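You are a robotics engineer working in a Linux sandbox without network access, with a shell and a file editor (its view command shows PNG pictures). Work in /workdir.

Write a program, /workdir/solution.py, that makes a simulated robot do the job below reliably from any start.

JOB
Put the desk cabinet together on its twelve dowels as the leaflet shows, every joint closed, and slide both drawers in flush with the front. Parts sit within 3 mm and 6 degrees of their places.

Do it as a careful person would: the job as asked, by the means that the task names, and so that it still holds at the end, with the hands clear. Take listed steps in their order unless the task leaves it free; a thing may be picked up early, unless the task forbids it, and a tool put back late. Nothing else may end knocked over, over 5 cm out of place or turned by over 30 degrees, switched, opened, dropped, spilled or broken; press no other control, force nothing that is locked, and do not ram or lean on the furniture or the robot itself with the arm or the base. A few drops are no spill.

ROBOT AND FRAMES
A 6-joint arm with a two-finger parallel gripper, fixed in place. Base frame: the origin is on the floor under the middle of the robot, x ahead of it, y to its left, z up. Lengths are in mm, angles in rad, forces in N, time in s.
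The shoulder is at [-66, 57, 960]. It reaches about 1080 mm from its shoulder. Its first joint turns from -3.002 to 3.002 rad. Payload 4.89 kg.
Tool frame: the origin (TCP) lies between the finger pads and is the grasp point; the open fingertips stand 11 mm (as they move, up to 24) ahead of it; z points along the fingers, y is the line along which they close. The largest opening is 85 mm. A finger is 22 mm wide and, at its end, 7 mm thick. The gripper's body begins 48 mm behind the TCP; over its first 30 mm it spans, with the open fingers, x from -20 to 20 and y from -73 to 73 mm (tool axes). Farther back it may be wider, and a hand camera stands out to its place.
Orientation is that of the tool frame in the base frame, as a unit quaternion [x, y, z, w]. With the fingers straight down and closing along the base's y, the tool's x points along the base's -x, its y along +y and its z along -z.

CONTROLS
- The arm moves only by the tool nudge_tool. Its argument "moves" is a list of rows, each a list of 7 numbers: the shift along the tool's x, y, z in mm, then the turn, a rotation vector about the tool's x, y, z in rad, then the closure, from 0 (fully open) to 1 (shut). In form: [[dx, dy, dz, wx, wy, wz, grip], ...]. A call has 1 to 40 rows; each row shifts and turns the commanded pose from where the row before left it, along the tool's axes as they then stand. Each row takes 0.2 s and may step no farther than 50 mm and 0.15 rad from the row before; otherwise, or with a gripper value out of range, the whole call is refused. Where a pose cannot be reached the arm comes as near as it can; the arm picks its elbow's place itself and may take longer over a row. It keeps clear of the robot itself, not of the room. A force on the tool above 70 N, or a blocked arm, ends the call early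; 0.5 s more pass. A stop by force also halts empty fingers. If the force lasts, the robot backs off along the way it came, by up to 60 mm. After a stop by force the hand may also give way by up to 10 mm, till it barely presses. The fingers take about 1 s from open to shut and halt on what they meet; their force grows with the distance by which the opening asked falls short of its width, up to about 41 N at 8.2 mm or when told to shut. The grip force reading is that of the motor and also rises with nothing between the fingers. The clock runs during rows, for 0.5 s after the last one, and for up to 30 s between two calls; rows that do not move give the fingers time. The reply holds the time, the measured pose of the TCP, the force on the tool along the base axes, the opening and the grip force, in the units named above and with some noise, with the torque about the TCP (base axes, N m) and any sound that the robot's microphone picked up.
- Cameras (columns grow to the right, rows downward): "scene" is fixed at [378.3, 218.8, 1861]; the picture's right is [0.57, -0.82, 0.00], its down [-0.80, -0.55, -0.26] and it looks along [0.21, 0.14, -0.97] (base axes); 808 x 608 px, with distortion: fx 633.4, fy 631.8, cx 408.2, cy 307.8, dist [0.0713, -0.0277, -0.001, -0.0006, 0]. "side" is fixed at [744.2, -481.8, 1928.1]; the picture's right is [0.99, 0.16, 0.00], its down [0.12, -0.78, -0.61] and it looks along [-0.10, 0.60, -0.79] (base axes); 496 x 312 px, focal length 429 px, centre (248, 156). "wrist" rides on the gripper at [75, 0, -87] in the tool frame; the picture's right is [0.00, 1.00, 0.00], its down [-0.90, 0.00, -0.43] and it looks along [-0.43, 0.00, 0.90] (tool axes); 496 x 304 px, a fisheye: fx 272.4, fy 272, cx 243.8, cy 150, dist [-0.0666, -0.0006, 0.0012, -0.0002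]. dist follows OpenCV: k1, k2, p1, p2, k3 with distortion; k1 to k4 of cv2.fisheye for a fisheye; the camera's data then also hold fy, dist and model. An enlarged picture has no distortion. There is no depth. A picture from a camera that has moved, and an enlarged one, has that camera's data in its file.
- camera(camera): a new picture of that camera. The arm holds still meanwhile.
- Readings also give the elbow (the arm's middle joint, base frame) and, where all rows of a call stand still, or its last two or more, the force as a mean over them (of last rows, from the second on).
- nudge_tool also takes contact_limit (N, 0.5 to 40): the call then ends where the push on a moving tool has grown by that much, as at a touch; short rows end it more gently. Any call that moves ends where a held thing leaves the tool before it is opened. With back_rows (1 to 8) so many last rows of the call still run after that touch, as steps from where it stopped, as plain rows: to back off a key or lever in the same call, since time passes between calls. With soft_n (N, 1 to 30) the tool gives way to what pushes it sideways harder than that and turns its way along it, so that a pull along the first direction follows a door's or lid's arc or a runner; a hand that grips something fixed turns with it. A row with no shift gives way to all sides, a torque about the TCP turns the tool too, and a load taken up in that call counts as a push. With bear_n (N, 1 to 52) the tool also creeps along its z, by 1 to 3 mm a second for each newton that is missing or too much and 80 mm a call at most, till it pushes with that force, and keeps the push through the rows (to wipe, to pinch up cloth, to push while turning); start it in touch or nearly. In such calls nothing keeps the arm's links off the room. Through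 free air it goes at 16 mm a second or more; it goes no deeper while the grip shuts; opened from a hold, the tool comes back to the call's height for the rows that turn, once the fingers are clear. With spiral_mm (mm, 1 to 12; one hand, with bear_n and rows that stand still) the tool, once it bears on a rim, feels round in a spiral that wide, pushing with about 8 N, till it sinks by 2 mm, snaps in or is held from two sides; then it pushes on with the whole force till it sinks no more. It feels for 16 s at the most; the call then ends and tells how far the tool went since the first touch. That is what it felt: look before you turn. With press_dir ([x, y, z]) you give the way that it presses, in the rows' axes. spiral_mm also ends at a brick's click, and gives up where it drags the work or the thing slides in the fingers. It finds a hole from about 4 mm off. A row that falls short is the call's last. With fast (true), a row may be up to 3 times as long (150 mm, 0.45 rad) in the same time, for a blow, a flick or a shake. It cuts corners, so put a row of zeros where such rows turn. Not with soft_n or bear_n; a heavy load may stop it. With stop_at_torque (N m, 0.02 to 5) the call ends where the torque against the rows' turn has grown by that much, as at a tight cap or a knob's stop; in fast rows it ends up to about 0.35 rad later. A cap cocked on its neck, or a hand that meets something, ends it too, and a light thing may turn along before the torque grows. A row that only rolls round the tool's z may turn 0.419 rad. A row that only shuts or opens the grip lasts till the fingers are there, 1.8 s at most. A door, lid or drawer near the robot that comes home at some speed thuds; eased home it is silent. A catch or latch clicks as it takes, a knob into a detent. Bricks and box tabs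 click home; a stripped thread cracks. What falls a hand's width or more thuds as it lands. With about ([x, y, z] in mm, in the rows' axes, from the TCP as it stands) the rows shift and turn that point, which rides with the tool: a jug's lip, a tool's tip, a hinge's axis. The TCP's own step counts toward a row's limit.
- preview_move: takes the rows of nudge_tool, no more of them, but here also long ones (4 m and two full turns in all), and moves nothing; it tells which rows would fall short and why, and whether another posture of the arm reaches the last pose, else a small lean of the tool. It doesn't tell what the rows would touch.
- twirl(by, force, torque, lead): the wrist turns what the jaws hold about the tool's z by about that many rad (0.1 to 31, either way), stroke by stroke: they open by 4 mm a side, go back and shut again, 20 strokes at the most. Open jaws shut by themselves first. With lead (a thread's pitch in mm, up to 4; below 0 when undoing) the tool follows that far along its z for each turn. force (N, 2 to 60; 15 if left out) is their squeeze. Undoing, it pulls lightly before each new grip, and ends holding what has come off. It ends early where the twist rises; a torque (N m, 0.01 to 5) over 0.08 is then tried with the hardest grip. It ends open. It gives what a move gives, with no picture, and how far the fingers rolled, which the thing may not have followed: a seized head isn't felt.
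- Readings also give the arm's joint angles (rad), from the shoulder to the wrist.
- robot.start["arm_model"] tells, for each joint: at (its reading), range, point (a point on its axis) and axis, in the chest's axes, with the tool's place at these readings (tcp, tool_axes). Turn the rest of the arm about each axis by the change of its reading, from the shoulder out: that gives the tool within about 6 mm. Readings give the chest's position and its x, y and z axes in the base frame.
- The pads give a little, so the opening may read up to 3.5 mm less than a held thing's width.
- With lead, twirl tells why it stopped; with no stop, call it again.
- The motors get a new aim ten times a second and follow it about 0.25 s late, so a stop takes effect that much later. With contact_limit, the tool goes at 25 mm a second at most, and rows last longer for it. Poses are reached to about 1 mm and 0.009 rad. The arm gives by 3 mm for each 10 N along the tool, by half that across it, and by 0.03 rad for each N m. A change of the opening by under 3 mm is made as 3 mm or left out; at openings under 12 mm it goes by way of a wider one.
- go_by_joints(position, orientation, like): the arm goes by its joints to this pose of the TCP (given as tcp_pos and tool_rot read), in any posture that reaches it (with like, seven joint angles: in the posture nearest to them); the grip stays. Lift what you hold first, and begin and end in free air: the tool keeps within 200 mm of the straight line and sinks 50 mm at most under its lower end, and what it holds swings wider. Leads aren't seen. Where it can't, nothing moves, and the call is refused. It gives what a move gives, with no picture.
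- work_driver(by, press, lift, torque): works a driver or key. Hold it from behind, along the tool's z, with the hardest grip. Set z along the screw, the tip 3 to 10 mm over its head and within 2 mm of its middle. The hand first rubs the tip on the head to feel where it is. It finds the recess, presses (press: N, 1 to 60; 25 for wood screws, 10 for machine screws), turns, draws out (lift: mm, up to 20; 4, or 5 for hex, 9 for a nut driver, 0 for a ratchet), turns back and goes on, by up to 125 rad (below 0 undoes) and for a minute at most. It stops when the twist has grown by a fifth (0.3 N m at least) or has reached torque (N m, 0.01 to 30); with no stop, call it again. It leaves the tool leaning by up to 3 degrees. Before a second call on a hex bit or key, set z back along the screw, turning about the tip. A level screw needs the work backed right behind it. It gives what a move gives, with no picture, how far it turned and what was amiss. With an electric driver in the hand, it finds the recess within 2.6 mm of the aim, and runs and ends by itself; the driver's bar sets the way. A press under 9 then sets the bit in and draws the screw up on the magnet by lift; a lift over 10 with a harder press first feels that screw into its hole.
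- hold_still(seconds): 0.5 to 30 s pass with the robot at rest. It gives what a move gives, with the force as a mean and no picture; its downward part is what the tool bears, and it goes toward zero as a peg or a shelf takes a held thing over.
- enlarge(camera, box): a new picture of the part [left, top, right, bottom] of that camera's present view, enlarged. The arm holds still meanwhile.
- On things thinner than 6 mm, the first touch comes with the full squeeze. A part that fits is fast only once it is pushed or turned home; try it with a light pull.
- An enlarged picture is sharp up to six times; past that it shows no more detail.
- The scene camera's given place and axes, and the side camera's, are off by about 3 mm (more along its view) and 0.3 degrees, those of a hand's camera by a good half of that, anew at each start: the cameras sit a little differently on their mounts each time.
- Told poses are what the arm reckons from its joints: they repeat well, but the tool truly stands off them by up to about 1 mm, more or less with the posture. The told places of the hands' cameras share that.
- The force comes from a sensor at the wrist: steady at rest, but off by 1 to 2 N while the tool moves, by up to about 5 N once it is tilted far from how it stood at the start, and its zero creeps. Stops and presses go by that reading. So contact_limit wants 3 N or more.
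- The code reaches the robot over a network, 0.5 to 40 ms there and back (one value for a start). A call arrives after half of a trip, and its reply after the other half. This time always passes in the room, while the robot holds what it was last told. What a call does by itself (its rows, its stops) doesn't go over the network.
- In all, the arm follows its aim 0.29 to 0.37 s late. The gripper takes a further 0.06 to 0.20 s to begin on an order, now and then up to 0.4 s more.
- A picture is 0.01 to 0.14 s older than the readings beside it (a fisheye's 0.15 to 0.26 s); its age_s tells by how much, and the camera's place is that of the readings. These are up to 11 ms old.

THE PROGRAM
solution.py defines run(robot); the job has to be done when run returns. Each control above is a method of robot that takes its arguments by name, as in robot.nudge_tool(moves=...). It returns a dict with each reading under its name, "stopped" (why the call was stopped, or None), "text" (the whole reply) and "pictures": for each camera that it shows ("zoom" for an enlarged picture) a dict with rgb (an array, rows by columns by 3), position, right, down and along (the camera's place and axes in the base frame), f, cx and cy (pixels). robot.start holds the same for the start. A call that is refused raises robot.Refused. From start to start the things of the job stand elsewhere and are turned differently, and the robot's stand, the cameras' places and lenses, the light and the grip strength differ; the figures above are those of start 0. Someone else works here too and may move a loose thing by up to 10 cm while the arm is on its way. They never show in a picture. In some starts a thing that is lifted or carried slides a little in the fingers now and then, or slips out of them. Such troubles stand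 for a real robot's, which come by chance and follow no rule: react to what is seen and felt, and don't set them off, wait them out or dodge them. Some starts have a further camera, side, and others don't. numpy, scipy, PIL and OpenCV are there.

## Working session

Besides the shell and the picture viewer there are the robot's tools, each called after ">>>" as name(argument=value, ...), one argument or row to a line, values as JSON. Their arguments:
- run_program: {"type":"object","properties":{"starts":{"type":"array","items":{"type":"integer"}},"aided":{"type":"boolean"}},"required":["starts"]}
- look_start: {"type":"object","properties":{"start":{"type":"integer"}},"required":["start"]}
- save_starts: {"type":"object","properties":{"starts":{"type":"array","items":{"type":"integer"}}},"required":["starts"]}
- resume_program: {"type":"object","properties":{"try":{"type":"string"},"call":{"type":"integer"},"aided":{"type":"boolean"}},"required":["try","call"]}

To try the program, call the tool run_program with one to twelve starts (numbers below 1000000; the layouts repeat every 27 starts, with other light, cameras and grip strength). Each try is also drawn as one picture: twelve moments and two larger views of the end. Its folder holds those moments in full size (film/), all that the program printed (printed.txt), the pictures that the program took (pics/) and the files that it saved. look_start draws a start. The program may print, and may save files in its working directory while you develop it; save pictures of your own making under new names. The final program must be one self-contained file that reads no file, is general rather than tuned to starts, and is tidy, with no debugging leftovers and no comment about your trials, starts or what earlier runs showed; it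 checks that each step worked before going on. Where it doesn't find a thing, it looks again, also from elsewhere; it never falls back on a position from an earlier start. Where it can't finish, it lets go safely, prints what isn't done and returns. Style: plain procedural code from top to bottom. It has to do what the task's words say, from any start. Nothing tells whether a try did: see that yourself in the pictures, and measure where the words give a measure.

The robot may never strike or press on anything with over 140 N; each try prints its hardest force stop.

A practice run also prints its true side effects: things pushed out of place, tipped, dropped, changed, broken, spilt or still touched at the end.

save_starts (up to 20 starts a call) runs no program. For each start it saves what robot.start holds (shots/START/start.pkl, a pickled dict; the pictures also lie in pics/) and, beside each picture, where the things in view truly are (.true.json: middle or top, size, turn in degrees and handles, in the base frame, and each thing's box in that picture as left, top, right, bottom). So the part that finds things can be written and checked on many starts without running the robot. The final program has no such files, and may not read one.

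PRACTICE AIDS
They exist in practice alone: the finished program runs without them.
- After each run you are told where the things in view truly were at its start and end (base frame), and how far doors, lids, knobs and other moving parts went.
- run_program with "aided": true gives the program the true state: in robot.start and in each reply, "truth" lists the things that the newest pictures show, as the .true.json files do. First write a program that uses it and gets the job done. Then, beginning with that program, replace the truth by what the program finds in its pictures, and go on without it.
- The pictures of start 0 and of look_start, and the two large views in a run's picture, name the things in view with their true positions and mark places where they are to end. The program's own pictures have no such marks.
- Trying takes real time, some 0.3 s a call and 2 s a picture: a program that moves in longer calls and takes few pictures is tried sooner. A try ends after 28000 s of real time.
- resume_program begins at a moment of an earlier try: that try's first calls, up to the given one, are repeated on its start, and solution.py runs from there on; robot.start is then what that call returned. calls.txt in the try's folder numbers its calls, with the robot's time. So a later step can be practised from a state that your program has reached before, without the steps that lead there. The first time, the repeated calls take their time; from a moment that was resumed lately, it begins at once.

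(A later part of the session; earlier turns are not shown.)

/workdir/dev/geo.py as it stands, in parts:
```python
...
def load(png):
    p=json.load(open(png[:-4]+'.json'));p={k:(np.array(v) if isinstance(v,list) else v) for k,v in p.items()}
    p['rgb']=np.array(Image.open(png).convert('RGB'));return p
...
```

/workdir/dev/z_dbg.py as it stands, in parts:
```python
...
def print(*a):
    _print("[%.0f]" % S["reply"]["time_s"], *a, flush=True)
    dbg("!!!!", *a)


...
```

View /workdir/runs/045_start42/film.png

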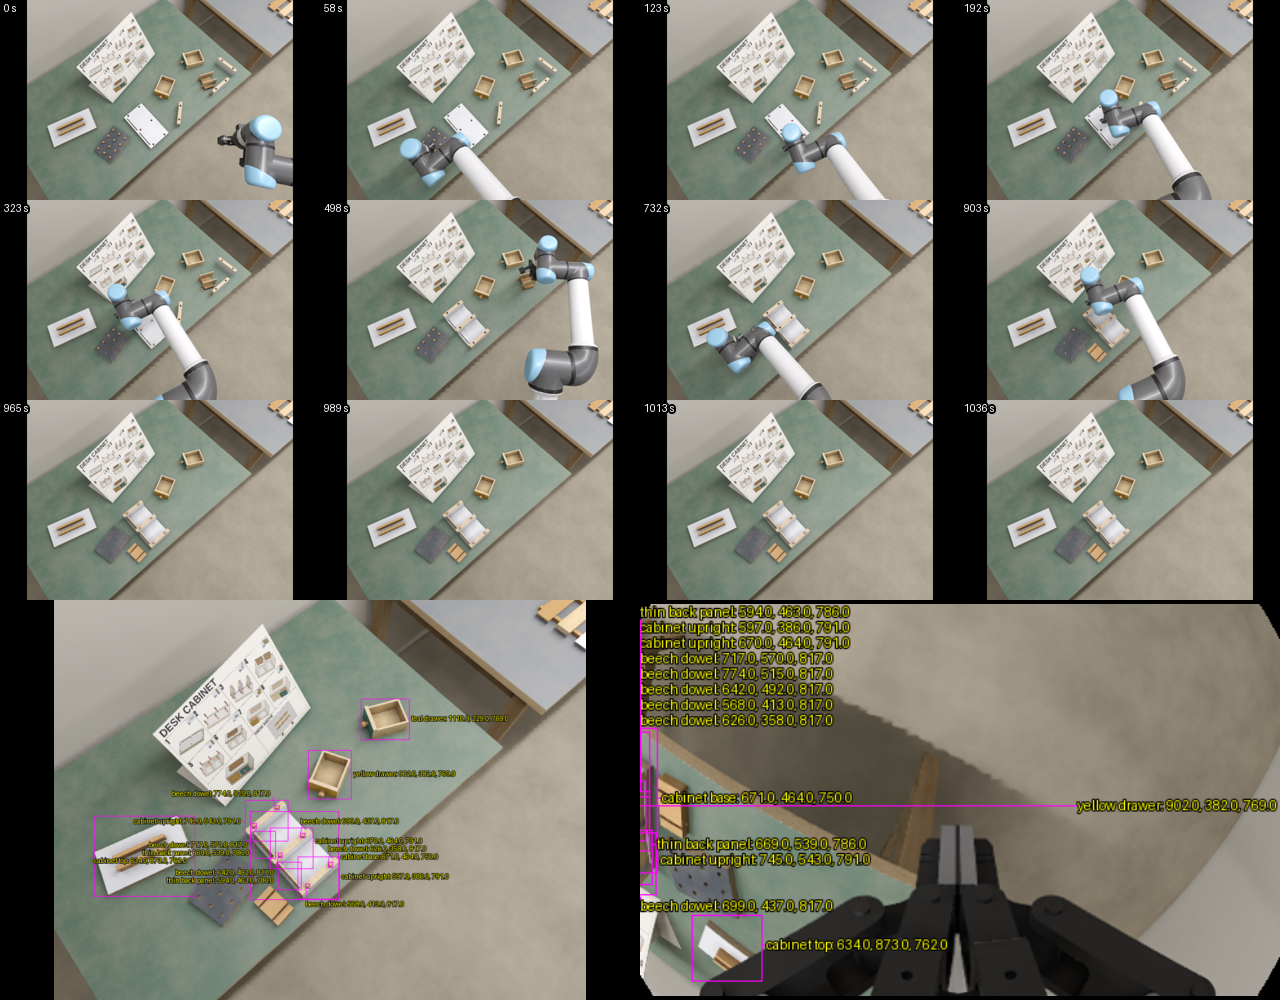

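```bash
cd /workdir; ls runs/045_start42 | head; tail -30 runs/045_start42/calls.txt | cut -c1-200; cat dev/offrand.py; ls shots; cat dev/cases.py
```

```text
calls.txt
film
film.png
pics
printed.txt
solution.py
577 995.6 s nudge_tool
578 996.9 s nudge_tool
579 997.7 s go_by_joints
580 999.1 s nudge_tool
581 999.1 s camera
582 1000.8 s nudge_tool
583 1000.8 s camera
584 1005.5 s hold_still
585 1007.5 s nudge_tool
586 1008.7 s nudge_tool
587 1009.5 s go_by_joints
588 1011.0 s nudge_tool
589 1011.0 s camera
590 1012.7 s nudge_tool
591 1012.7 s camera
592 1017.4 s hold_still
593 1019.4 s nudge_tool
594 1020.6 s nudge_tool
595 1021.4 s go_by_joints
596 1022.9 s nudge_tool
597 1022.9 s camera
598 1024.6 s nudge_tool
599 1024.6 s camera
600 1029.2 s hold_still
601 1031.2 s nudge_tool
602 1032.5 s nudge_tool
603 1033.3 s go_by_joints
604 1034.7 s nudge_tool
605 1034.7 s camera
606 1036.4 s nudge_tool
"""offrand.py A B | offrand.py list i j k : planner dry runs on random layouts"""
import sys,re
args=sys.argv[1:]; __name__="x"
exec(open('/workdir/dev/offplan.py').read())
REL={}
for s in L:
    for n,T in L[s][1:]: REL.setdefault(n,[]).append(inv(L[s][0][1])@T)
KIND={"top":"top","base":"base","drawer":"drawer","dowel":"holder","rack":"rack","upright":"up"}
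def random_layout(seed):
    rng=np.random.default_rng(seed)
    while True:
        setup(int(rng.integers(len(L))))
        F=named("leaflet")["T"]
        b=bearing(F[:3,3])+rng.uniform(-0.08,0.08); r=rng.uniform(910,1085)
        S["shoulder"]=np.r_[F[0,3]-r*math.cos(b),F[1,3]-r*math.sin(b),S["shoulder"][2]]
        S["tool"]=S["aim"]=tool_at(np.array([1.3,400,290,0,0,0]))
        loose=[t for t in S["things"] if not t["host"] and t["shape"] is not LEAFLET]
        for t in loose: t["T"]=None
        for t in sorted(loose,key=lambda t:t["shape"] is not BASE):
            kind=KIND[t["name"].split()[0]]
            for _ in range(300):
                R=REL[kind][rng.integers(len(REL[kind]))]
                yaw=yaw_of(R)+rng.uniform(-.15,.15) if kind in("holder","rack") or rng.random()<0.4 else rng.uniform(-math.pi,math.pi)
                T=F@pose(np.r_[R[:2,3]+rng.uniform(-35,35,2),0],yaw); P=points_on(whole(t),T,15)
                if 540<distance(T[:3,3])<dict(base=905,holder=860,rack=1020,up=1045,drawer=1078,top=1060)[kind] and gap(P,bodies([t]))>15 and read_off(S["chart"],S["chart"]["desk"],P).all(): t["T"]=T; break
            else: break
        else: return
def picture():
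    K=0.42
    def px(p): return (int((1200-p[1])*K), int((1300-p[0])*K))
    im=np.full((int(1100*K),int(1400*K),3),255,np.uint8)
    for r in (920,1080): cv2.circle(im,px(S["shoulder"]),int(r*K),(200,200,200),1)
    ch=S["chart"]; cs=max(cv2.findContours(ch['desk'].astype(np.uint8),0,1)[0],key=len)[:,0]
    cv2.polylines(im,[np.array([px(p) for p in np.c_[ch['x'][cs[:,1],cs[:,0]],ch['y'][cs[:,1],cs[:,0]]]])],True,(150,220,150),1)
    for t in S["things"]:
        if pose_of(t) is None: continue
        bs=solids(t["shape"],pose_of(t))
        if t["shape"] is LEAFLET: bs=bs[:1]+bs[-1:]
        if t["shape"] is BASE: bs=bs+solids(drawer_lane(),t["T"])
        for b in bs: cv2.polylines(im,[cv2.convexHull(np.array([px(p) for p in corners([b])]))],True,{"base":(0,0,255),"draw":(0,140,200)}.get(t["name"][:4],(0,0,0)),1,cv2.LINE_AA)
        if t["shape"] in (DRAWER,UPRIGHT): cv2.putText(im,t["name"][-1],px(pose_of(t)[:3,3]),0,0.45,(255,0,0),1)
    return im
def start_drawer_dry(bay,name):
    base=named("base"); dr=named(name)
    class Done(Exception): pass
    global travel,look_at_front
    keep=travel
    def stop(goal,rest=3):
        if held() is dr and sys._getframe(1).f_code.co_name=="start_drawer": raise Done()
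        keep(goal)
    travel=stop; look_at_front=lambda bay:None
    try: start_drawer(dr,bay)
    except Done: dr.update(host="base",seat=shift(bay,FRONT_Y+115-DRAWER_BACK,BASE_TOP))
    finally: travel=keep
drawer=start_drawer_dry
def retried(steps):
    for f,a in steps:
        for attempt in range(4):
            S["troubles"]=attempt; t=time.time()
            try:
                f(*a)
                if time.time()-t>8: out.append("[%.0fs]"%(time.time()-t))
                break
            except (Trouble,ValueError,IndexError) as e: out.append("X(%s)"%str(e).replace("no way was found to take the","noway"))
        else: return False
    return True
def one(seed):
    global out
    random_layout(seed); out=[]; t0=time.time(); before=picture()
    ok=retried(all_steps(1-2*(seed%2)))
    txt=" ".join(o for o in out if not re.match(r"(d\d+|u\d|p\d|top|drawer \d)\(0 r",o))
    return ok,"%d %s %.0fs %s"%(seed,"ok" if ok else "FAIL",time.time()-t0,txt),picture()
if args and args[0]!="lib":
    seeds=list(map(int,args[1:])) if args[0]=="list" else range(int(args[0]),int(args[1]))
    ims=[]
    for seed in seeds:
        ok,txt,im=one(seed); _print(txt,flush=True); cv2.putText(im,str(seed),(5,25),0,0.8,(0,0,0),2); ims.append(im)
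    if args[0]=="list":
        ims+=[ims[0]*0+255]*(-len(ims)%3)
        cv2.imwrite('/workdir/pics/a.png',np.vstack([np.hstack(ims[i:i+3]) for i in range(0,len(ims),3)]))
0
1
10
11
12
13
14
15
16
17
18
19
2
20
3
4
5
6
7
8
9
"""Offline access to recorded pictures with the program's state."""
import glob, sys, copy
exec(compile(open('/workdir/solution.py').read(),'/workdir/solution.py','exec'))
sys.path.insert(0,'/workdir')
from mont import mont
S["reply"]=dict(time_s=0)
def cases(run):
    f=open(glob.glob('/workdir/runs/%s*/cases.pkl'%run)[0],'rb')
    while True:
        try: yield pickle.load(f)
        except EOFError: return
def enter(c):
    global wrist_view, scene_view
    S.update(copy.deepcopy(c["state"])); S["reply"]=dict(time_s=c["t"])
    for t in S["things"]: t["shape"]=SHAPES[t["shape"]]
    rgb=cv2.imdecode(c["view"]["rgb"],1)
    view=dict(c["view"],rgb=rgb,img=np.log(rgb.astype(np.float32)+20))
    wrist_view=scene_view=lambda *a: view
    return view
SHOWN=[]
def dbg_fit(name,view,items,others=()):
    im=cv2.resize(view["rgb"],None,fx=1.5,fy=1.5,interpolation=cv2.INTER_CUBIC)
    for shape,T in items:
        p=edge_profiles(view,shape,T,others,2)
        if p:
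            w,v=nearest_edge(p,offsets(p,T),1.2)
            for q,x in zip(p["uv"],v): cv2.circle(im,tuple(int(a) for a in np.round(((q+0.5)*1.5-0.5)*8)),9,(0,255,0) if x>0.4 else (255,0,0),-1,cv2.LINE_AA,3)
    cv2.putText(im,"%s t=%.0f"%(name,S["reply"]["time_s"]),(5,22),0,0.7,(255,255,0),2)
    SHOWN.append(im)
learn_arm(pickle.load(open("/workdir/shots/1/start.pkl","rb")))
```

>>> save_starts(
  starts=[42,69,96,123,150,177,204,231,47,74,101,128,41,43,44,45,46,68,70,71],
)

```text
shots/42: start.pkl, pics/000_scene.true.json, pics/000_wrist.true.json, pics/000_side.true.json
shots/69: start.pkl, pics/000_scene.true.json, pics/000_wrist.true.json, pics/000_side.true.json
shots/96: start.pkl, pics/000_scene.true.json, pics/000_wrist.true.json, pics/000_side.true.json
shots/123: start.pkl, pics/000_scene.true.json, pics/000_wrist.true.json, pics/000_side.true.json
shots/150: start.pkl, pics/000_scene.true.json, pics/000_wrist.true.json, pics/000_side.true.json
shots/177: start.pkl, pics/000_scene.true.json, pics/000_wrist.true.json, pics/000_side.true.json
shots/204: start.pkl, pics/000_scene.true.json, pics/000_wrist.true.json, pics/000_side.true.json
shots/231: start.pkl, pics/000_scene.true.json, pics/000_wrist.true.json, pics/000_side.true.json
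shots/47: start.pkl, pics/000_scene.true.json, pics/000_wrist.true.json, pics/000_side.true.json
shots/74: start.pkl, pics/000_scene.true.json, pics/000_wrist.true.json, pics/000_side.true.json
shots/101: start.pkl, pics/000_scene.true.json, pics/000_wrist.true.json, pics/000_side.true.json
shots/128: start.pkl, pics/000_scene.true.json, pics/000_wrist.true.json, pics/000_side.true.json
shots/41: start.pkl, pics/000_scene.true.json, pics/000_wrist.true.json, pics/000_side.true.json
shots/43: start.pkl, pics/000_scene.true.json, pics/000_wrist.true.json, pics/000_side.true.json
shots/44: start.pkl, pics/000_scene.true.json, pics/000_wrist.true.json, pics/000_side.true.json
shots/45: start.pkl, pics/000_scene.true.json, pics/000_wrist.true.json, pics/000_side.true.json
shots/46: start.pkl, pics/000_scene.true.json, pics/000_wrist.true.json, pics/000_side.true.json
shots/68: start.pkl, pics/000_scene.true.json, pics/000_wrist.true.json, pics/000_side.true.json
shots/70: start.pkl, pics/000_scene.true.json, pics/000_wrist.true.json, pics/000_side.true.json
shots/71: start.pkl, pics/000_scene.true.json, pics/000_wrist.true.json, pics/000_side.true.json
```

```bash
cd /workdir; grep -l "layouts.pkl" dev/*.py; sed -n 1,300p dev/d_world.py
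```

```text
dev/col.py
dev/offplan.py
dev/plan_draw.py
dev/sv.py
dev/sv2.py


# ---------------------------------------------------------------- the things on the desk
# A thing is a dict with its name, shape and pose T. One that sits in another (its host) or in the hand has its pose there as seat.
# A thing that is lost has no pose, only a trail: the places where it was last, or over which it was carried.
# If the hand itself left it somewhere, it also has the pose that was meant for it.

ROUGH = [5, 5, 2, 0.002, 0.002, 0.1]       # slacks for a fit: on the desk at an unknown height,
FLAT = [5, 5, 0.4, 0.002, 0.002, 0.1]      # on the measured desk,
PLAY = [1, 1, 0.3, 0.004, 0.004, 0.02]     # in a seat,
FREE = [5, 5, 5, 0.1, 0.1, 0.1]            # and lying anyhow
PATCH = 190.0                              # half the side of a patch of the desk that is searched in one picture


def add_thing(name, shape, host=None, seat=None):
    S["things"].append(dict(name=name, shape=shape, T=None, trail=None, meant=None, host=host, seat=seat))


def named(name):
    return next(thing for thing in S["things"] if thing["name"] == name)


def guests(host):
    return [thing for thing in S["things"] if thing["host"] == host["name"]]


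def held():
    return next((thing for thing in S["things"] if thing["host"] == "hand"), None)


def lost():
    return [thing for thing in S["things"] if not thing["host"] and thing["T"] is None]


def pose_of(thing):
    if thing["host"] == "hand":
        return S["tool"] @ thing["seat"]
    if not thing["host"]:
        return thing["T"]
    T = pose_of(named(thing["host"]))
    return None if T is None else T @ thing["seat"]


def known(thing):
    if pose_of(thing) is None:
        raise Trouble("the %s was not found" % thing["name"])
    return pose_of(thing)


def lose(thing, why, meant=None):
    """Forgets where the thing is, so that the next survey searches for it. Gives the trouble to raise."""
    here = pose_of(thing)[:3, 3]
    before = thing["T"][:3, 3] if thing is held() else here
    trail = np.linspace(here, before, 1 + round(np.linalg.norm((here - before)[:2]) / PATCH))
    thing.update(trail=trail * [1, 1, 0] + [0, 0, S["desk"]], meant=meant, host=None, T=None)
    return Trouble("the %s %s" % (thing["name"], why))


def whole(host, but=()):
    """The shape of a thing together with what sits in it."""
    inside = [guest for guest in guests(host) if not any(guest is other for other in but)]
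    seats = [guest["seat"][:3, 3] for guest in inside]
    even = all(any(np.linalg.norm(p * [-1, -1, 1] - q) < 3 for q in seats) for p in seats)
    return dict(joined([(host["shape"], np.eye(4))] + [(guest["shape"], guest["seat"]) for guest in inside]),
                period=host["shape"]["period"] if even else 2 * math.pi)


def bodies(but=(), grow=0.0):
    """The bodies of all things whose place is known, but for the given ones and what sits in them."""
    left_out = [thing["name"] for thing in but if thing]
    return [body for thing in S["things"] if thing["name"] not in left_out and thing["host"] not in left_out and pose_of(thing) is not None
            for body in solids(thing["shape"], pose_of(thing), grow)]


def in_the_way(thing):
    """The bodies that may hide the thing."""
    return bodies([thing, held()]) + (solids(whole(held()), pose_of(held()), 2) if held() else [])


def desk_body():
    return [(shift(z=S["desk"]), np.array([330.0, -800, -50]), np.array([1500.0, 1300, 0]))]


def extent(thing, margin=0.0):
    return corners(solids(whole(thing), pose_of(thing), margin))


def middle_of(shape, T):
    box = corners(solids(shape, np.eye(4)))
    return at(T, (box.min(0) + box.max(0)) / 2)


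def points_on(shape, T, pitch):
    return np.concatenate([at(place, surface([(lo, hi)], pitch)) for place, lo, hi in solids(shape, T)])


def rests_of(shape):
    return [step(rest) for rest in shape.get("rests", [STANDING])]


def flips_of(shape):
    return [about(middle_of(shape, np.eye(4)), math.pi * np.array(axis)) for axis in shape.get("flips", [])]


def rest_of(thing):
    """The number of the rest that comes nearest to how the thing lies."""
    return int(np.argmin([tilt_of(known(thing) @ inv(rest)) for rest in rests_of(thing["shape"])]))


def neighbours(thing, having):
    """The other things on the desk whose shapes have that entry."""
    return [other for other in S["things"] if other is not thing and not other["host"] and other["T"] is not None and having in other["shape"]]


def clearance_map(taken, rim=15):
    """For each place of the desk's chart: how far it lies, seen from above, from the bodies and from a rim along the desk's edge."""
    chart = S["chart"]
    free = ~covered(chart, taken) & ndimage.binary_erosion(chart["desk"], iterations=round(rim / chart["cell"]))
    return cv2.distanceTransform(free.astype(np.uint8), cv2.DIST_L2, 5) * chart["cell"]


# ---------------------------------------------------------------- getting about

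def ways_round(goal, height):
    """Routes to the goal, from the handiest on. A load goes over the desk, and round open drawers, as far as it can."""
    low = [route(S["aim"], goal, height + extra, radius) for extra, radius in ((0, 850), (0, 820), (15, 790), (15, 760), (40, 720))]
    if held():
        drawers = [body for other in neighbours(held(), "tips") if other["shape"] is DRAWER for body in solids(DRAWER, other["T"], 10)]
        clearance = clearance_map(drawers, 40)
        low.sort(key=lambda legs: sum(max(0, 30 - read_off(S["chart"], clearance, T[:3, 3])) for T in legs[1]) // 30)
    return low + [route(S["aim"], goal, height + 130, 720)]


def travel(goal, rest=3):
    """Goes to the goal over the top of everything on the desk, and clear of the leaflet."""
    load = held()
    points = np.concatenate([skin(85)[::7]] + ([points_on(whole(load), load["seat"], 25)] if load else []))
    tops = [corners([body])[:, 2].max() for body in bodies([load, named("leaflet")])]
    tops += [S["desk"] + 75] + [S["desk"] + 135 for _ in lost()]
    between = [tool_at(q) for q in np.linspace(posture(S["aim"]), posture(goal), 7)]
    height = max(tops) + 18 + max([T[2, 3] - at(T, points)[:, 2].min() for T in between] + [fingertip(0)])
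    others = bodies([load])
    for up, across, down in ways_round(goal, height):
        if all(gap(at(T, points), others) > 12 and gap(arm_balls(T), others, 62.0) > 0 for T in across[::2]):
            break
    if S["adrift"]:
        move([S["aim"]] + up + across, rest=1)
        anchor(S["aim"])
        up = across = []
    move(up + across + down, rest=rest)
    if np.linalg.norm((S["tool"] - goal)[:3, 3]) > 8:
        raise Trouble("the arm did not get to where it was sent")


def park():
    """Swings the arm out of the scene camera's sight of the desk."""
    eye = S["overview"]["T"][:3, 3]
    spots = np.array([[x, y, S["desk"]] for x in range(350, 1200, 60) for y in range(-250, 950, 60) if x + 0.9 * y > 680], float)
    rays = unit(spots - eye)
    now = posture(S["aim"])
    options = []
    for swing in (-1.3, -1.0, 1.3, 1.6):
        T = tool_at(np.array([swing, 400, 290, 0, 0, now[5] if held() else 0]))
        clearance = np.linalg.norm(np.cross((arm_balls(T) - eye)[:, None], rays[None]), axis=2).min()
        options.append((min(clearance, 130) - 10 * abs(swing - now[0]), T))
    travel(max(options, key=lambda option: option[0])[1])


def view_of(point, yaw, far):
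    """Goes to where the wrist camera sees the point from that far, looking towards yaw or nearly so."""
    others = bodies([held()]) + desk_body()
    load = points_on(whole(held()), held()["seat"], 15) if held() else np.zeros((1, 3))
    for more, turn, lean in itertools.product((0, 60, 130), (0, 0.35, -0.35, 0.8, -0.8), (0.25, 0)):
        T = viewpoint(point, yaw + turn, lean, far + more)
        if reachable(T) and min(hand_gap(T, S["opening"], others), gap(at(T, load), others)) > 15:
            return travel(T)
    raise Trouble("the hand finds no room to look")


# ---------------------------------------------------------------- finding things

LEANS = [(0, 0, 0)] + [(a * x, a * y, 0) for a in (0.25, 0.5, 0.75) for x, y in ((1, 0), (-1, 0), (0, 1), (0, -1))]


def search_desk(thing, chart):
    """The pose of a thing that stands anywhere on the desk between the other things, or None."""
    shape, others = whole(thing), bodies([thing])
    found = candidates(chart, shape, chart["desk"] & ~covered(chart, bodies([thing], 6)), 3)
    best = max((fit([chart["view"]], shape, T, ROUGH, (6, 6, 0, 0, 0, 0.08), others) for _, T in found), key=trust)
    T = best[0]
    if shape["period"] > math.pi:
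        view = scene_view(corners(solids(shape, T, 15)))
        T = max((fit([view], shape, T @ pose(yaw=yaw), ROUGH, (6, 6, 0, 0, 0, 0.05), others) for yaw in (0, math.pi)), key=trust)[0]
    dbg("  found", thing["name"], T[:3, 3], round(math.degrees(yaw_of(T))), round(best[1], 2), round(trust(best), 2)) #dbg
    return pose(np.r_[T[:2, 3], S["desk"]], yaw_of(T)) if trust(best) > 0.55 else None


def pass_over_known(view):
    """Marks the edges in a picture that the hand and the known things account for, so that a search passes them over."""
    fresh = np.ones(view["img"].shape[:2], np.float32)
    blanks = view["hand"] + (solids(whole(held()), pose_of(held()), 2) if held() else [])
    for thing in S["things"]:
        if thing["host"] or thing["T"] is None:
            continue
        if thing["shape"] is LEAFLET:
            blanks = blanks + solids(LEAFLET, thing["T"], 4)
        for m in fit_along(pose(thing["T"][:3, 3]), [view], whole(thing), thing["T"], ROUGH, None, bodies([thing]))[2]:
            halves = m["normal"][:, ::-1] * [1, -1] * 2.2 * m["scale"]
            ends = np.round(np.stack([m["uv"] - halves, m["uv"] + halves], 1)).astype(np.int32)
            cv2.polylines(fresh, list(ends), False, 0, int(2 + 1.2 * m["scale"]))
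    for box in (corners([body]) for body in blanks):
        if at(inv(view["T"]), box)[:, 2].min() > 5:
            cv2.fillConvexPoly(fresh, cv2.convexHull(np.round(project(view, box)).astype(np.int32)), 0)
    return dict(view, fresh=fresh)


def sight_axes(view, point):
    """A frame at the point whose z runs to the camera."""
    z = unit(view["T"][:3, 3] - point)
    x = unit(np.cross(Y, z))
    return pose(point, R=np.stack([x, np.cross(z, x), z], 1))


def on_top(shape, T, view, others):
    """The pose moved along the line of sight until it is neither in the other things nor mostly behind them."""
    eye, points = view["T"][:3, 3], points_on(shape, T, 8)
    way = unit(eye - middle_of(shape, T))
    for far in range(0, 130, 4):
        if gap(points + far * way, others) > -4 and hidden(eye, points + far * way, others).mean() < 0.6:
            return pose(far * way) @ T
    return T


def guesses(thing, view, spot):
    """How a lost thing may lie round the spot, going by one picture. Each guess has its evidence and its line of sight."""
    shape, others = whole(thing), bodies([thing])
    chart = chart_of(view, S["desk"], spot - PATCH, spot + PATCH, 1.5, view["T"][:3, 3] - spot)
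    free = read_off(S["chart"], S["chart"]["desk"], np.stack([chart["x"], chart["y"]], -1))
    rough = []
    for rest, lean in itertools.product(rests_of(thing["shape"]), LEANS if "rests" in thing["shape"] else LEANS[:1]):
        lie = step([0, 0, 0, *lean]) @ rest
        lie = raised(lie, corners(solids(shape, rest))[:, 2].min() - corners(solids(shape, lie))[:, 2].min())
        found = candidates(chart, dict(joined([(shape, lie)]), period=shape["period"]), free, 1 if any(lean) else 3)
        rough += [(merit * (1 if any(lean) else 1.2), T @ lie) for merit, T in found if merit > 0]
    rough = [T for _, T in sorted(rough, key=lambda pair: -pair[0])[:12]]
    rough += [T @ pose(yaw=math.pi) for T in rough[:2] if shape["period"] > math.pi]
    fits = []
    for T in rough:
        for start in (T, on_top(shape, T, view, others)):
            fits.append(fit_along(sight_axes(view, middle_of(shape, start)), [view], shape, start, FREE, (3, 3, 0, 0, 0, 0.05), others))
    fits = sorted((result for result in fits if trust(result) > 0.4), key=evidence, reverse=True) #dbg
    for r in fits[:3]: dbg("    guess", thing["name"], middle_of(shape, r[0]), r[0][2, :3] * 100, round(r[1], 2), round(trust(r), 2), round(evidence(r))) #dbg
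    dbg_fit("guess " + thing["name"], view, [(shape, r[0]) for r in fits[:1]], others) #dbg
    return [dict(T=result[0], evidence=evidence(result), axes=sight_axes(view, middle_of(shape, result[0]))) for result in fits if trust(result) > 0.4]


def right_way_up(shape, T):
    """The same pose of the shape, flipped to come nearest to one of its rests."""
    T = min((T @ flip for flip in [np.eye(4)] + flips_of(shape)), key=lambda T: min(tilt_of(T @ inv(rest)) for rest in rests_of(shape)))
    x = unit(np.cross(UP, T[:3, 2]) + [1e-6, 0, 0])
    return pose(T[:3, 3], R=np.stack([x, np.cross(T[:3, 2], x), T[:3, 2]], 1)) if shape is DOWEL else T


def levelled(thing, T):
    """The pose near T in which the thing lies exactly in one of its rests, on whatever is beneath it."""
    shape = thing["shape"]
    middle, floor = middle_of(shape, T), S["desk"]
    for body in bodies([thing, held()]):
        top = corners([body])[:, 2].max()
        if floor < top < middle[2] + 1 and gap(np.r_[middle[:2], top - 1][None], [body]) < 0:
            floor = top
    rest = min(rests_of(shape), key=lambda rest: tilt_of(T @ inv(rest)))
    return pose(np.r_[middle[:2], floor], yaw_of(T @ inv(rest))) @ pose(-middle_of(shape, rest) * [1, 1, 0]) @ rest


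def fit_rack(rack, T, views):
    """Fits the rack by itself from near T, and then its panels, which can slide along their slots and lean in them.

    Gives the fit of the whole. If that is good, the panels keep their new seats."""
    others, panels = in_the_way(rack), guests(rack)
    seats = [panel["seat"] for panel in panels]

    def hiding(but=None):
        return others + [body for panel in panels if panel is not but for body in solids(PANEL, T @ panel["seat"], 1)]

    def fit_in_slot(panel):
        slot = T @ pose(RACK_SEATS[int(panel["seat"][1, 3] > 0)])
        lean = math.atan(panel["seat"][2, 1] / panel["seat"][1, 1])
        starts = [slot @ step([0, 0, 0, turn - lean, 0, 0]) @ inv(slot) @ T @ panel["seat"] for turn in (0, -RACK_PLAY, RACK_PLAY)]
        slack, span, front = [5, 0.5, 0.3, 0.02, 0.004, 0.004], (28, 0, 0, 0.02, 0, 0), hiding(panel) + solids(RACK, T)
        seen, score, matches = max((fit_along(slot, views, PANEL, start, slack, span, front) for start in starts), key=evidence)
        dbg("    in rack", panel["name"], (inv(T) @ seen @ inv(panel["seat"]))[:3, 3], 1000 * turn_of(inv(T) @ seen @ inv(panel["seat"])), round(score, 2)) #dbg
        if score > 0.5:
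            panel["seat"] = inv(T) @ seen
        return score > 0.45 or not matches

    for span in ((16, 16, 0, 0, 0, 0.1), None):
        alone = fit(views, RACK, T, PLAY, span, hiding())
        T = alone[0]
        missing = [panel for panel in panels if not fit_in_slot(panel)]
```

```bash
cd /workdir; cat dev/sv2.py dev/devlib.py; python3 - <<'E'
import pickle,json,numpy as np
for s in [15,42,69,96,123,150,177,204,231,20,47,74,101,128,14,41,68,16,43,70,17,44,71]:
    st=pickle.load(open('shots/%d/start.pkl'%s,'rb'))
    m=st['arm_model']
    t=json.load(open('shots/%d/pics/000_scene.true.json'%s))
    th=t if isinstance(t,list) else t.get('things',t)
    print(s,np.round(np.array(m['point'][0])+st['chest position']),len(th),[(x['name'],x.get('middle'),x.get('turn_deg',x.get('turn'))) for x in th if 'dowel' not in x['name']][:3])
print(th[0])
E
```

```text
import pickle, sys, time
exec(compile(open('/workdir/solution.py').read(),'/workdir/solution.py','exec'))
L=pickle.load(open('/workdir/dev/layouts.pkl','rb'))
def dbg(*a): pass
def scene_view(p=None): return S["overview"]
short={"leaflet":"leaf","top":"top","base":"base","drawer":"drawer","dowel":"holder","rack":"rack","upright":"up"}
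for s in map(int,sys.argv[1:]):
    st=pickle.load(open('/workdir/shots/%d/start.pkl'%s,'rb'))
    class R: start=st
    _begin(R); S["chart"]=desk_map(S["overview"],740.)
    L[s]=[]
    for t in lost():
        t["T"]=search_desk(t,S["chart"]); L[s].append((short[t["name"].split()[0]],t["T"]))
pickle.dump(L,open('/workdir/dev/layouts.pkl','wb'))
for s in sorted(L):
    F=L[s][0][1]
    _print(s,"leaf r%.0f b%.0f y%.0f |"%(distance(F[:3,3]),math.degrees(bearing(F[:3,3])),math.degrees(yaw_of(F)))," ".join("%s r%.0f(%.0f,%.0f,%.0f)"%(n[:2],distance(T[:3,3]),*at(inv(F),T[:3,3])[:2],math.degrees(yaw_of(inv(F)@T))) for n,T in L[s][1:]))
import math, pickle, sys, json, time
import numpy as np, cv2
from scipy import ndimage, optimize
from scipy.spatial.transform import Rotation
from PIL import Image
EDGE_CONTRAST=0.02
np.set_printoptions(precision=2,suppress=True,linewidth=170)
exec(open('/workdir/dev/a_head.py').read());exec(compile(open('/workdir/dev/b_vision.py').read(),'/workdir/dev/b_vision.py','exec'))
def mkview(p,mount=np.eye(4)): return dict(as_view(p,mount),rgb=p['rgb'])
def draw(view,shape,T,others=(),up=2):
    im=cv2.resize(view['rgb'],None,fx=up,fy=up,interpolation=cv2.INTER_CUBIC)
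    p=edge_profiles(view,shape,T,others,2)
    if p:
        w,v=nearest_edge(p,offsets(p,T),1.2)
        for q,x in zip(p['uv'],v): cv2.circle(im,tuple(int(a) for a in np.round(((q+0.5)*up-0.5)*8)),10,(0,255,0) if x>0.4 else (255,0,0),-1,cv2.LINE_AA,3)
    return im
sys.path.insert(0,'/workdir')
from mont import mont
15 [ 60.   0. 960.] 16 [('cabinet base', None, None), ('cabinet upright', None, None), ('cabinet upright', None, None)]
42 [ 60.  -0. 960.] 16 [('cabinet base', None, None), ('cabinet upright', None, None), ('cabinet upright', None, None)]
69 [ 60.   0. 960.] 16 [('cabinet base', None, None), ('cabinet upright', None, None), ('cabinet upright', None, None)]
96 [ 60.   0. 960.] 16 [('cabinet base', None, None), ('cabinet upright', None, None), ('cabinet upright', None, None)]
123 [ 60.   0. 960.] 16 [('cabinet base', None, None), ('cabinet upright', None, None), ('cabinet upright', None, None)]
150 [ 60.  -0. 960.] 16 [('cabinet base', None, None), ('cabinet upright', None, None), ('cabinet upright', None, None)]
177 [ 60.  -0. 960.] 16 [('cabinet base', None, None), ('cabinet upright', None, None), ('cabinet upright', None, None)]
204 [ 60.   0. 960.] 16 [('cabinet base', None, None), ('cabinet upright', None, None), ('cabinet upright', None, None)]
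231 [ 60.   0. 960.] 16 [('cabinet base', None, None), ('cabinet upright', None, None), ('cabinet upright', None, None)]
20 [ 60.   0. 960.] 16 [('cabinet base', None, None), ('cabinet upright', None, None), ('cabinet upright', None, None)]
47 [ 60.  -0. 960.] 16 [('cabinet base', None, None), ('cabinet upright', None, None), ('cabinet upright', None, None)]
74 [ 60.   0. 960.] 16 [('cabinet base', None, None), ('cabinet upright', None, None), ('cabinet upright', None, None)]
101 [ 60.   0. 960.] 16 [('cabinet base', None, None), ('cabinet upright', None, None), ('cabinet upright', None, None)]
128 [ 60.   0. 960.] 16 [('cabinet base', None, None), ('cabinet upright', None, None), ('cabinet upright', None, None)]
14 [ 60.   0. 960.] 16 [('cabinet base', None, None), ('cabinet upright', None, None), ('cabinet upright', None, None)]
41 [ 60.   0. 960.] 16 [('cabinet base', None, None), ('cabinet upright', None, None), ('cabinet upright', None, None)]
68 [ 60.   0. 960.] 16 [('cabinet base', None, None), ('cabinet upright', None, None), ('cabinet upright', None, None)]
16 [ 60.   0. 960.] 16 [('cabinet base', None, None), ('cabinet upright', None, None), ('cabinet upright', None, None)]
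43 [ 60.  -0. 960.] 16 [('cabinet base', None, None), ('cabinet upright', None, None), ('cabinet upright', None, None)]
70 [ 60.   0. 960.] 16 [('cabinet base', None, None), ('cabinet upright', None, None), ('cabinet upright', None, None)]
17 [ 60.   0. 960.] 16 [('cabinet base', None, None), ('cabinet upright', None, None), ('cabinet upright', None, None)]
44 [ 60.  -0. 960.] 16 [('cabinet base', None, None), ('cabinet upright', None, None), ('cabinet upright', None, None)]
71 [ 60.   0. 960.] 16 [('cabinet base', None, None), ('cabinet upright', None, None), ('cabinet upright', None, None)]
{'name': 'cabinet base', 'centre': [737.0, 540.0, 750.0], 'size': [234.0, 130.0, 21.0], 'yaw': -162.0, 'tilt': 0, 'foot_top_z': [740.0, 761.0], 'box': [311, 226, 406, 361]}
```

```bash
cd /workdir; python3 - <<'E'
import pickle,json,numpy as np
for s in [15,42,69,96,123,150,177,204,231,20,47,74,101,128,14,41,68,16,43,70,17,44,71]:
    st=pickle.load(open('shots/%d/start.pkl'%s,'rb'))
    t=json.load(open('shots/%d/pics/000_scene.true.json'%s))
    th=t if isinstance(t,list) else t.get('things',t)
    print(s,[(x['name'][8:],x['centre'][:2],x['yaw']) for x in th if 'dowel' not in x['name']][:4],st['tcp_pos'])
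E
```

```text
15 [('base', [674.0, 468.0], 46.0), ('upright', [1072.0, 15.0], 140.0), ('upright', [748.0, 285.0], 87.0), ('upright', [935.0, 57.0], 45.0)] [290.0, 438.5, 1008.1]
42 [('base', [673.0, 468.0], 46.0), ('upright', [1072.0, 15.0], 140.0), ('upright', [748.0, 286.0], 87.0), ('upright', [935.0, 58.0], 45.0)] [555.4, 77.3, 1028.3]
69 [('base', [674.0, 468.0], 46.0), ('upright', [1072.0, 15.0], 140.0), ('upright', [748.0, 285.0], 87.0), ('upright', [935.0, 57.0], 45.0)] [244.6, 532.0, 994.8]
96 [('base', [673.0, 468.0], 46.0), ('upright', [1072.0, 15.0], 140.0), ('upright', [748.0, 286.0], 87.0), ('upright', [935.0, 58.0], 45.0)] [537.1, 160.7, 1036.0]
123 [('base', [674.0, 468.0], 46.0), ('upright', [1072.0, 15.0], 140.0), ('upright', [748.0, 285.0], 87.0), ('upright', [935.0, 57.0], 45.0)] [447.2, 304.8, 1078.4]
150 [('base', [674.0, 468.0], 46.0), ('upright', [1072.0, 15.0], 140.0), ('upright', [748.0, 285.0], 87.0), ('upright', [935.0, 57.0], 45.0)] [197.6, 536.7, 1039.6]
177 [('base', [673.0, 468.0], 46.0), ('upright', [1072.0, 15.0], 140.0), ('upright', [748.0, 286.0], 87.0), ('upright', [935.0, 58.0], 45.0)] [444.8, 300.5, 1039.4]
204 [('base', [674.0, 468.0], 46.0), ('upright', [1072.0, 15.0], 140.0), ('upright', [748.0, 285.0], 87.0), ('upright', [935.0, 57.0], 45.0)] [196.1, 484.0, 1018.3]
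231 [('base', [674.0, 468.0], 46.0), ('upright', [1072.0, 15.0], 140.0), ('upright', [748.0, 285.0], 87.0), ('upright', [935.0, 57.0], 45.0)] [440.7, 424.6, 1025.9]
20 [('base', [703.0, 467.0], 134.0), ('upright', [730.0, 151.0], -153.0), ('upright', [870.0, 130.0], -31.0), ('upright', [558.0, 421.0], 58.0)] [222.0, 466.2, 1082.3]
47 [('base', [703.0, 467.0], 134.0), ('upright', [730.0, 151.0], -153.0), ('upright', [870.0, 130.0], -31.0), ('upright', [558.0, 421.0], 58.0)] [115.8, 439.5, 1072.9]
74 [('base', [703.0, 467.0], 134.0), ('upright', [730.0, 151.0], -153.0), ('upright', [870.0, 130.0], -31.0), ('upright', [558.0, 421.0], 58.0)] [54.6, 431.1, 1061.6]
101 [('base', [703.0, 467.0], 134.0), ('upright', [730.0, 151.0], -153.0), ('upright', [870.0, 130.0], -31.0), ('upright', [558.0, 421.0], 58.0)] [258.7, 388.1, 1037.2]
128 [('base', [703.0, 467.0], 134.0), ('upright', [730.0, 151.0], -153.0), ('upright', [870.0, 130.0], -31.0), ('upright', [558.0, 421.0], 58.0)] [146.7, 522.2, 1088.0]
14 [('base', [636.0, 402.0], 162.0), ('upright', [693.0, 178.0], -31.0), ('upright', [914.0, 274.0], -42.0), ('upright', [755.0, 142.0], -36.0)] [533.1, 172.4, 997.3]
41 [('base', [636.0, 402.0], 162.0), ('upright', [693.0, 178.0], -31.0), ('upright', [914.0, 274.0], -42.0), ('upright', [755.0, 142.0], -36.0)] [428.2, 425.7, 1003.6]
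68 [('base', [636.0, 402.0], 162.0), ('upright', [693.0, 178.0], -31.0), ('upright', [914.0, 274.0], -42.0), ('upright', [755.0, 142.0], -36.0)] [560.3, 0.8, 1026.6]
16 [('base', [718.0, 448.0], -49.0), ('upright', [608.0, 341.0], 83.0), ('upright', [723.0, 180.0], -158.0), ('upright', [826.0, 124.0], -44.0)] [596.3, 155.4, 1072.5]
43 [('base', [718.0, 448.0], -49.0), ('upright', [608.0, 341.0], 83.0), ('upright', [723.0, 180.0], -158.0), ('upright', [826.0, 124.0], -44.0)] [538.5, 275.3, 1042.5]
70 [('base', [718.0, 448.0], -49.0), ('upright', [608.0, 341.0], 83.0), ('upright', [723.0, 180.0], -158.0), ('upright', [826.0, 124.0], -44.0)] [383.5, 343.8, 1079.0]
17 [('base', [737.0, 540.0], -162.0), ('upright', [698.0, 334.0], -123.0), ('upright', [785.0, 256.0], 147.0), ('upright', [885.0, 255.0], -31.0)] [278.0, 352.8, 1030.4]
44 [('base', [737.0, 540.0], -162.0), ('upright', [698.0, 334.0], -123.0), ('upright', [785.0, 255.0], 147.0), ('upright', [885.0, 255.0], -31.0)] [387.4, 332.0, 1014.7]
71 [('base', [737.0, 540.0], -162.0), ('upright', [698.0, 334.0], -123.0), ('upright', [785.0, 255.0], 147.0), ('upright', [885.0, 255.0], -31.0)] [416.3, 342.5, 999.4]
```

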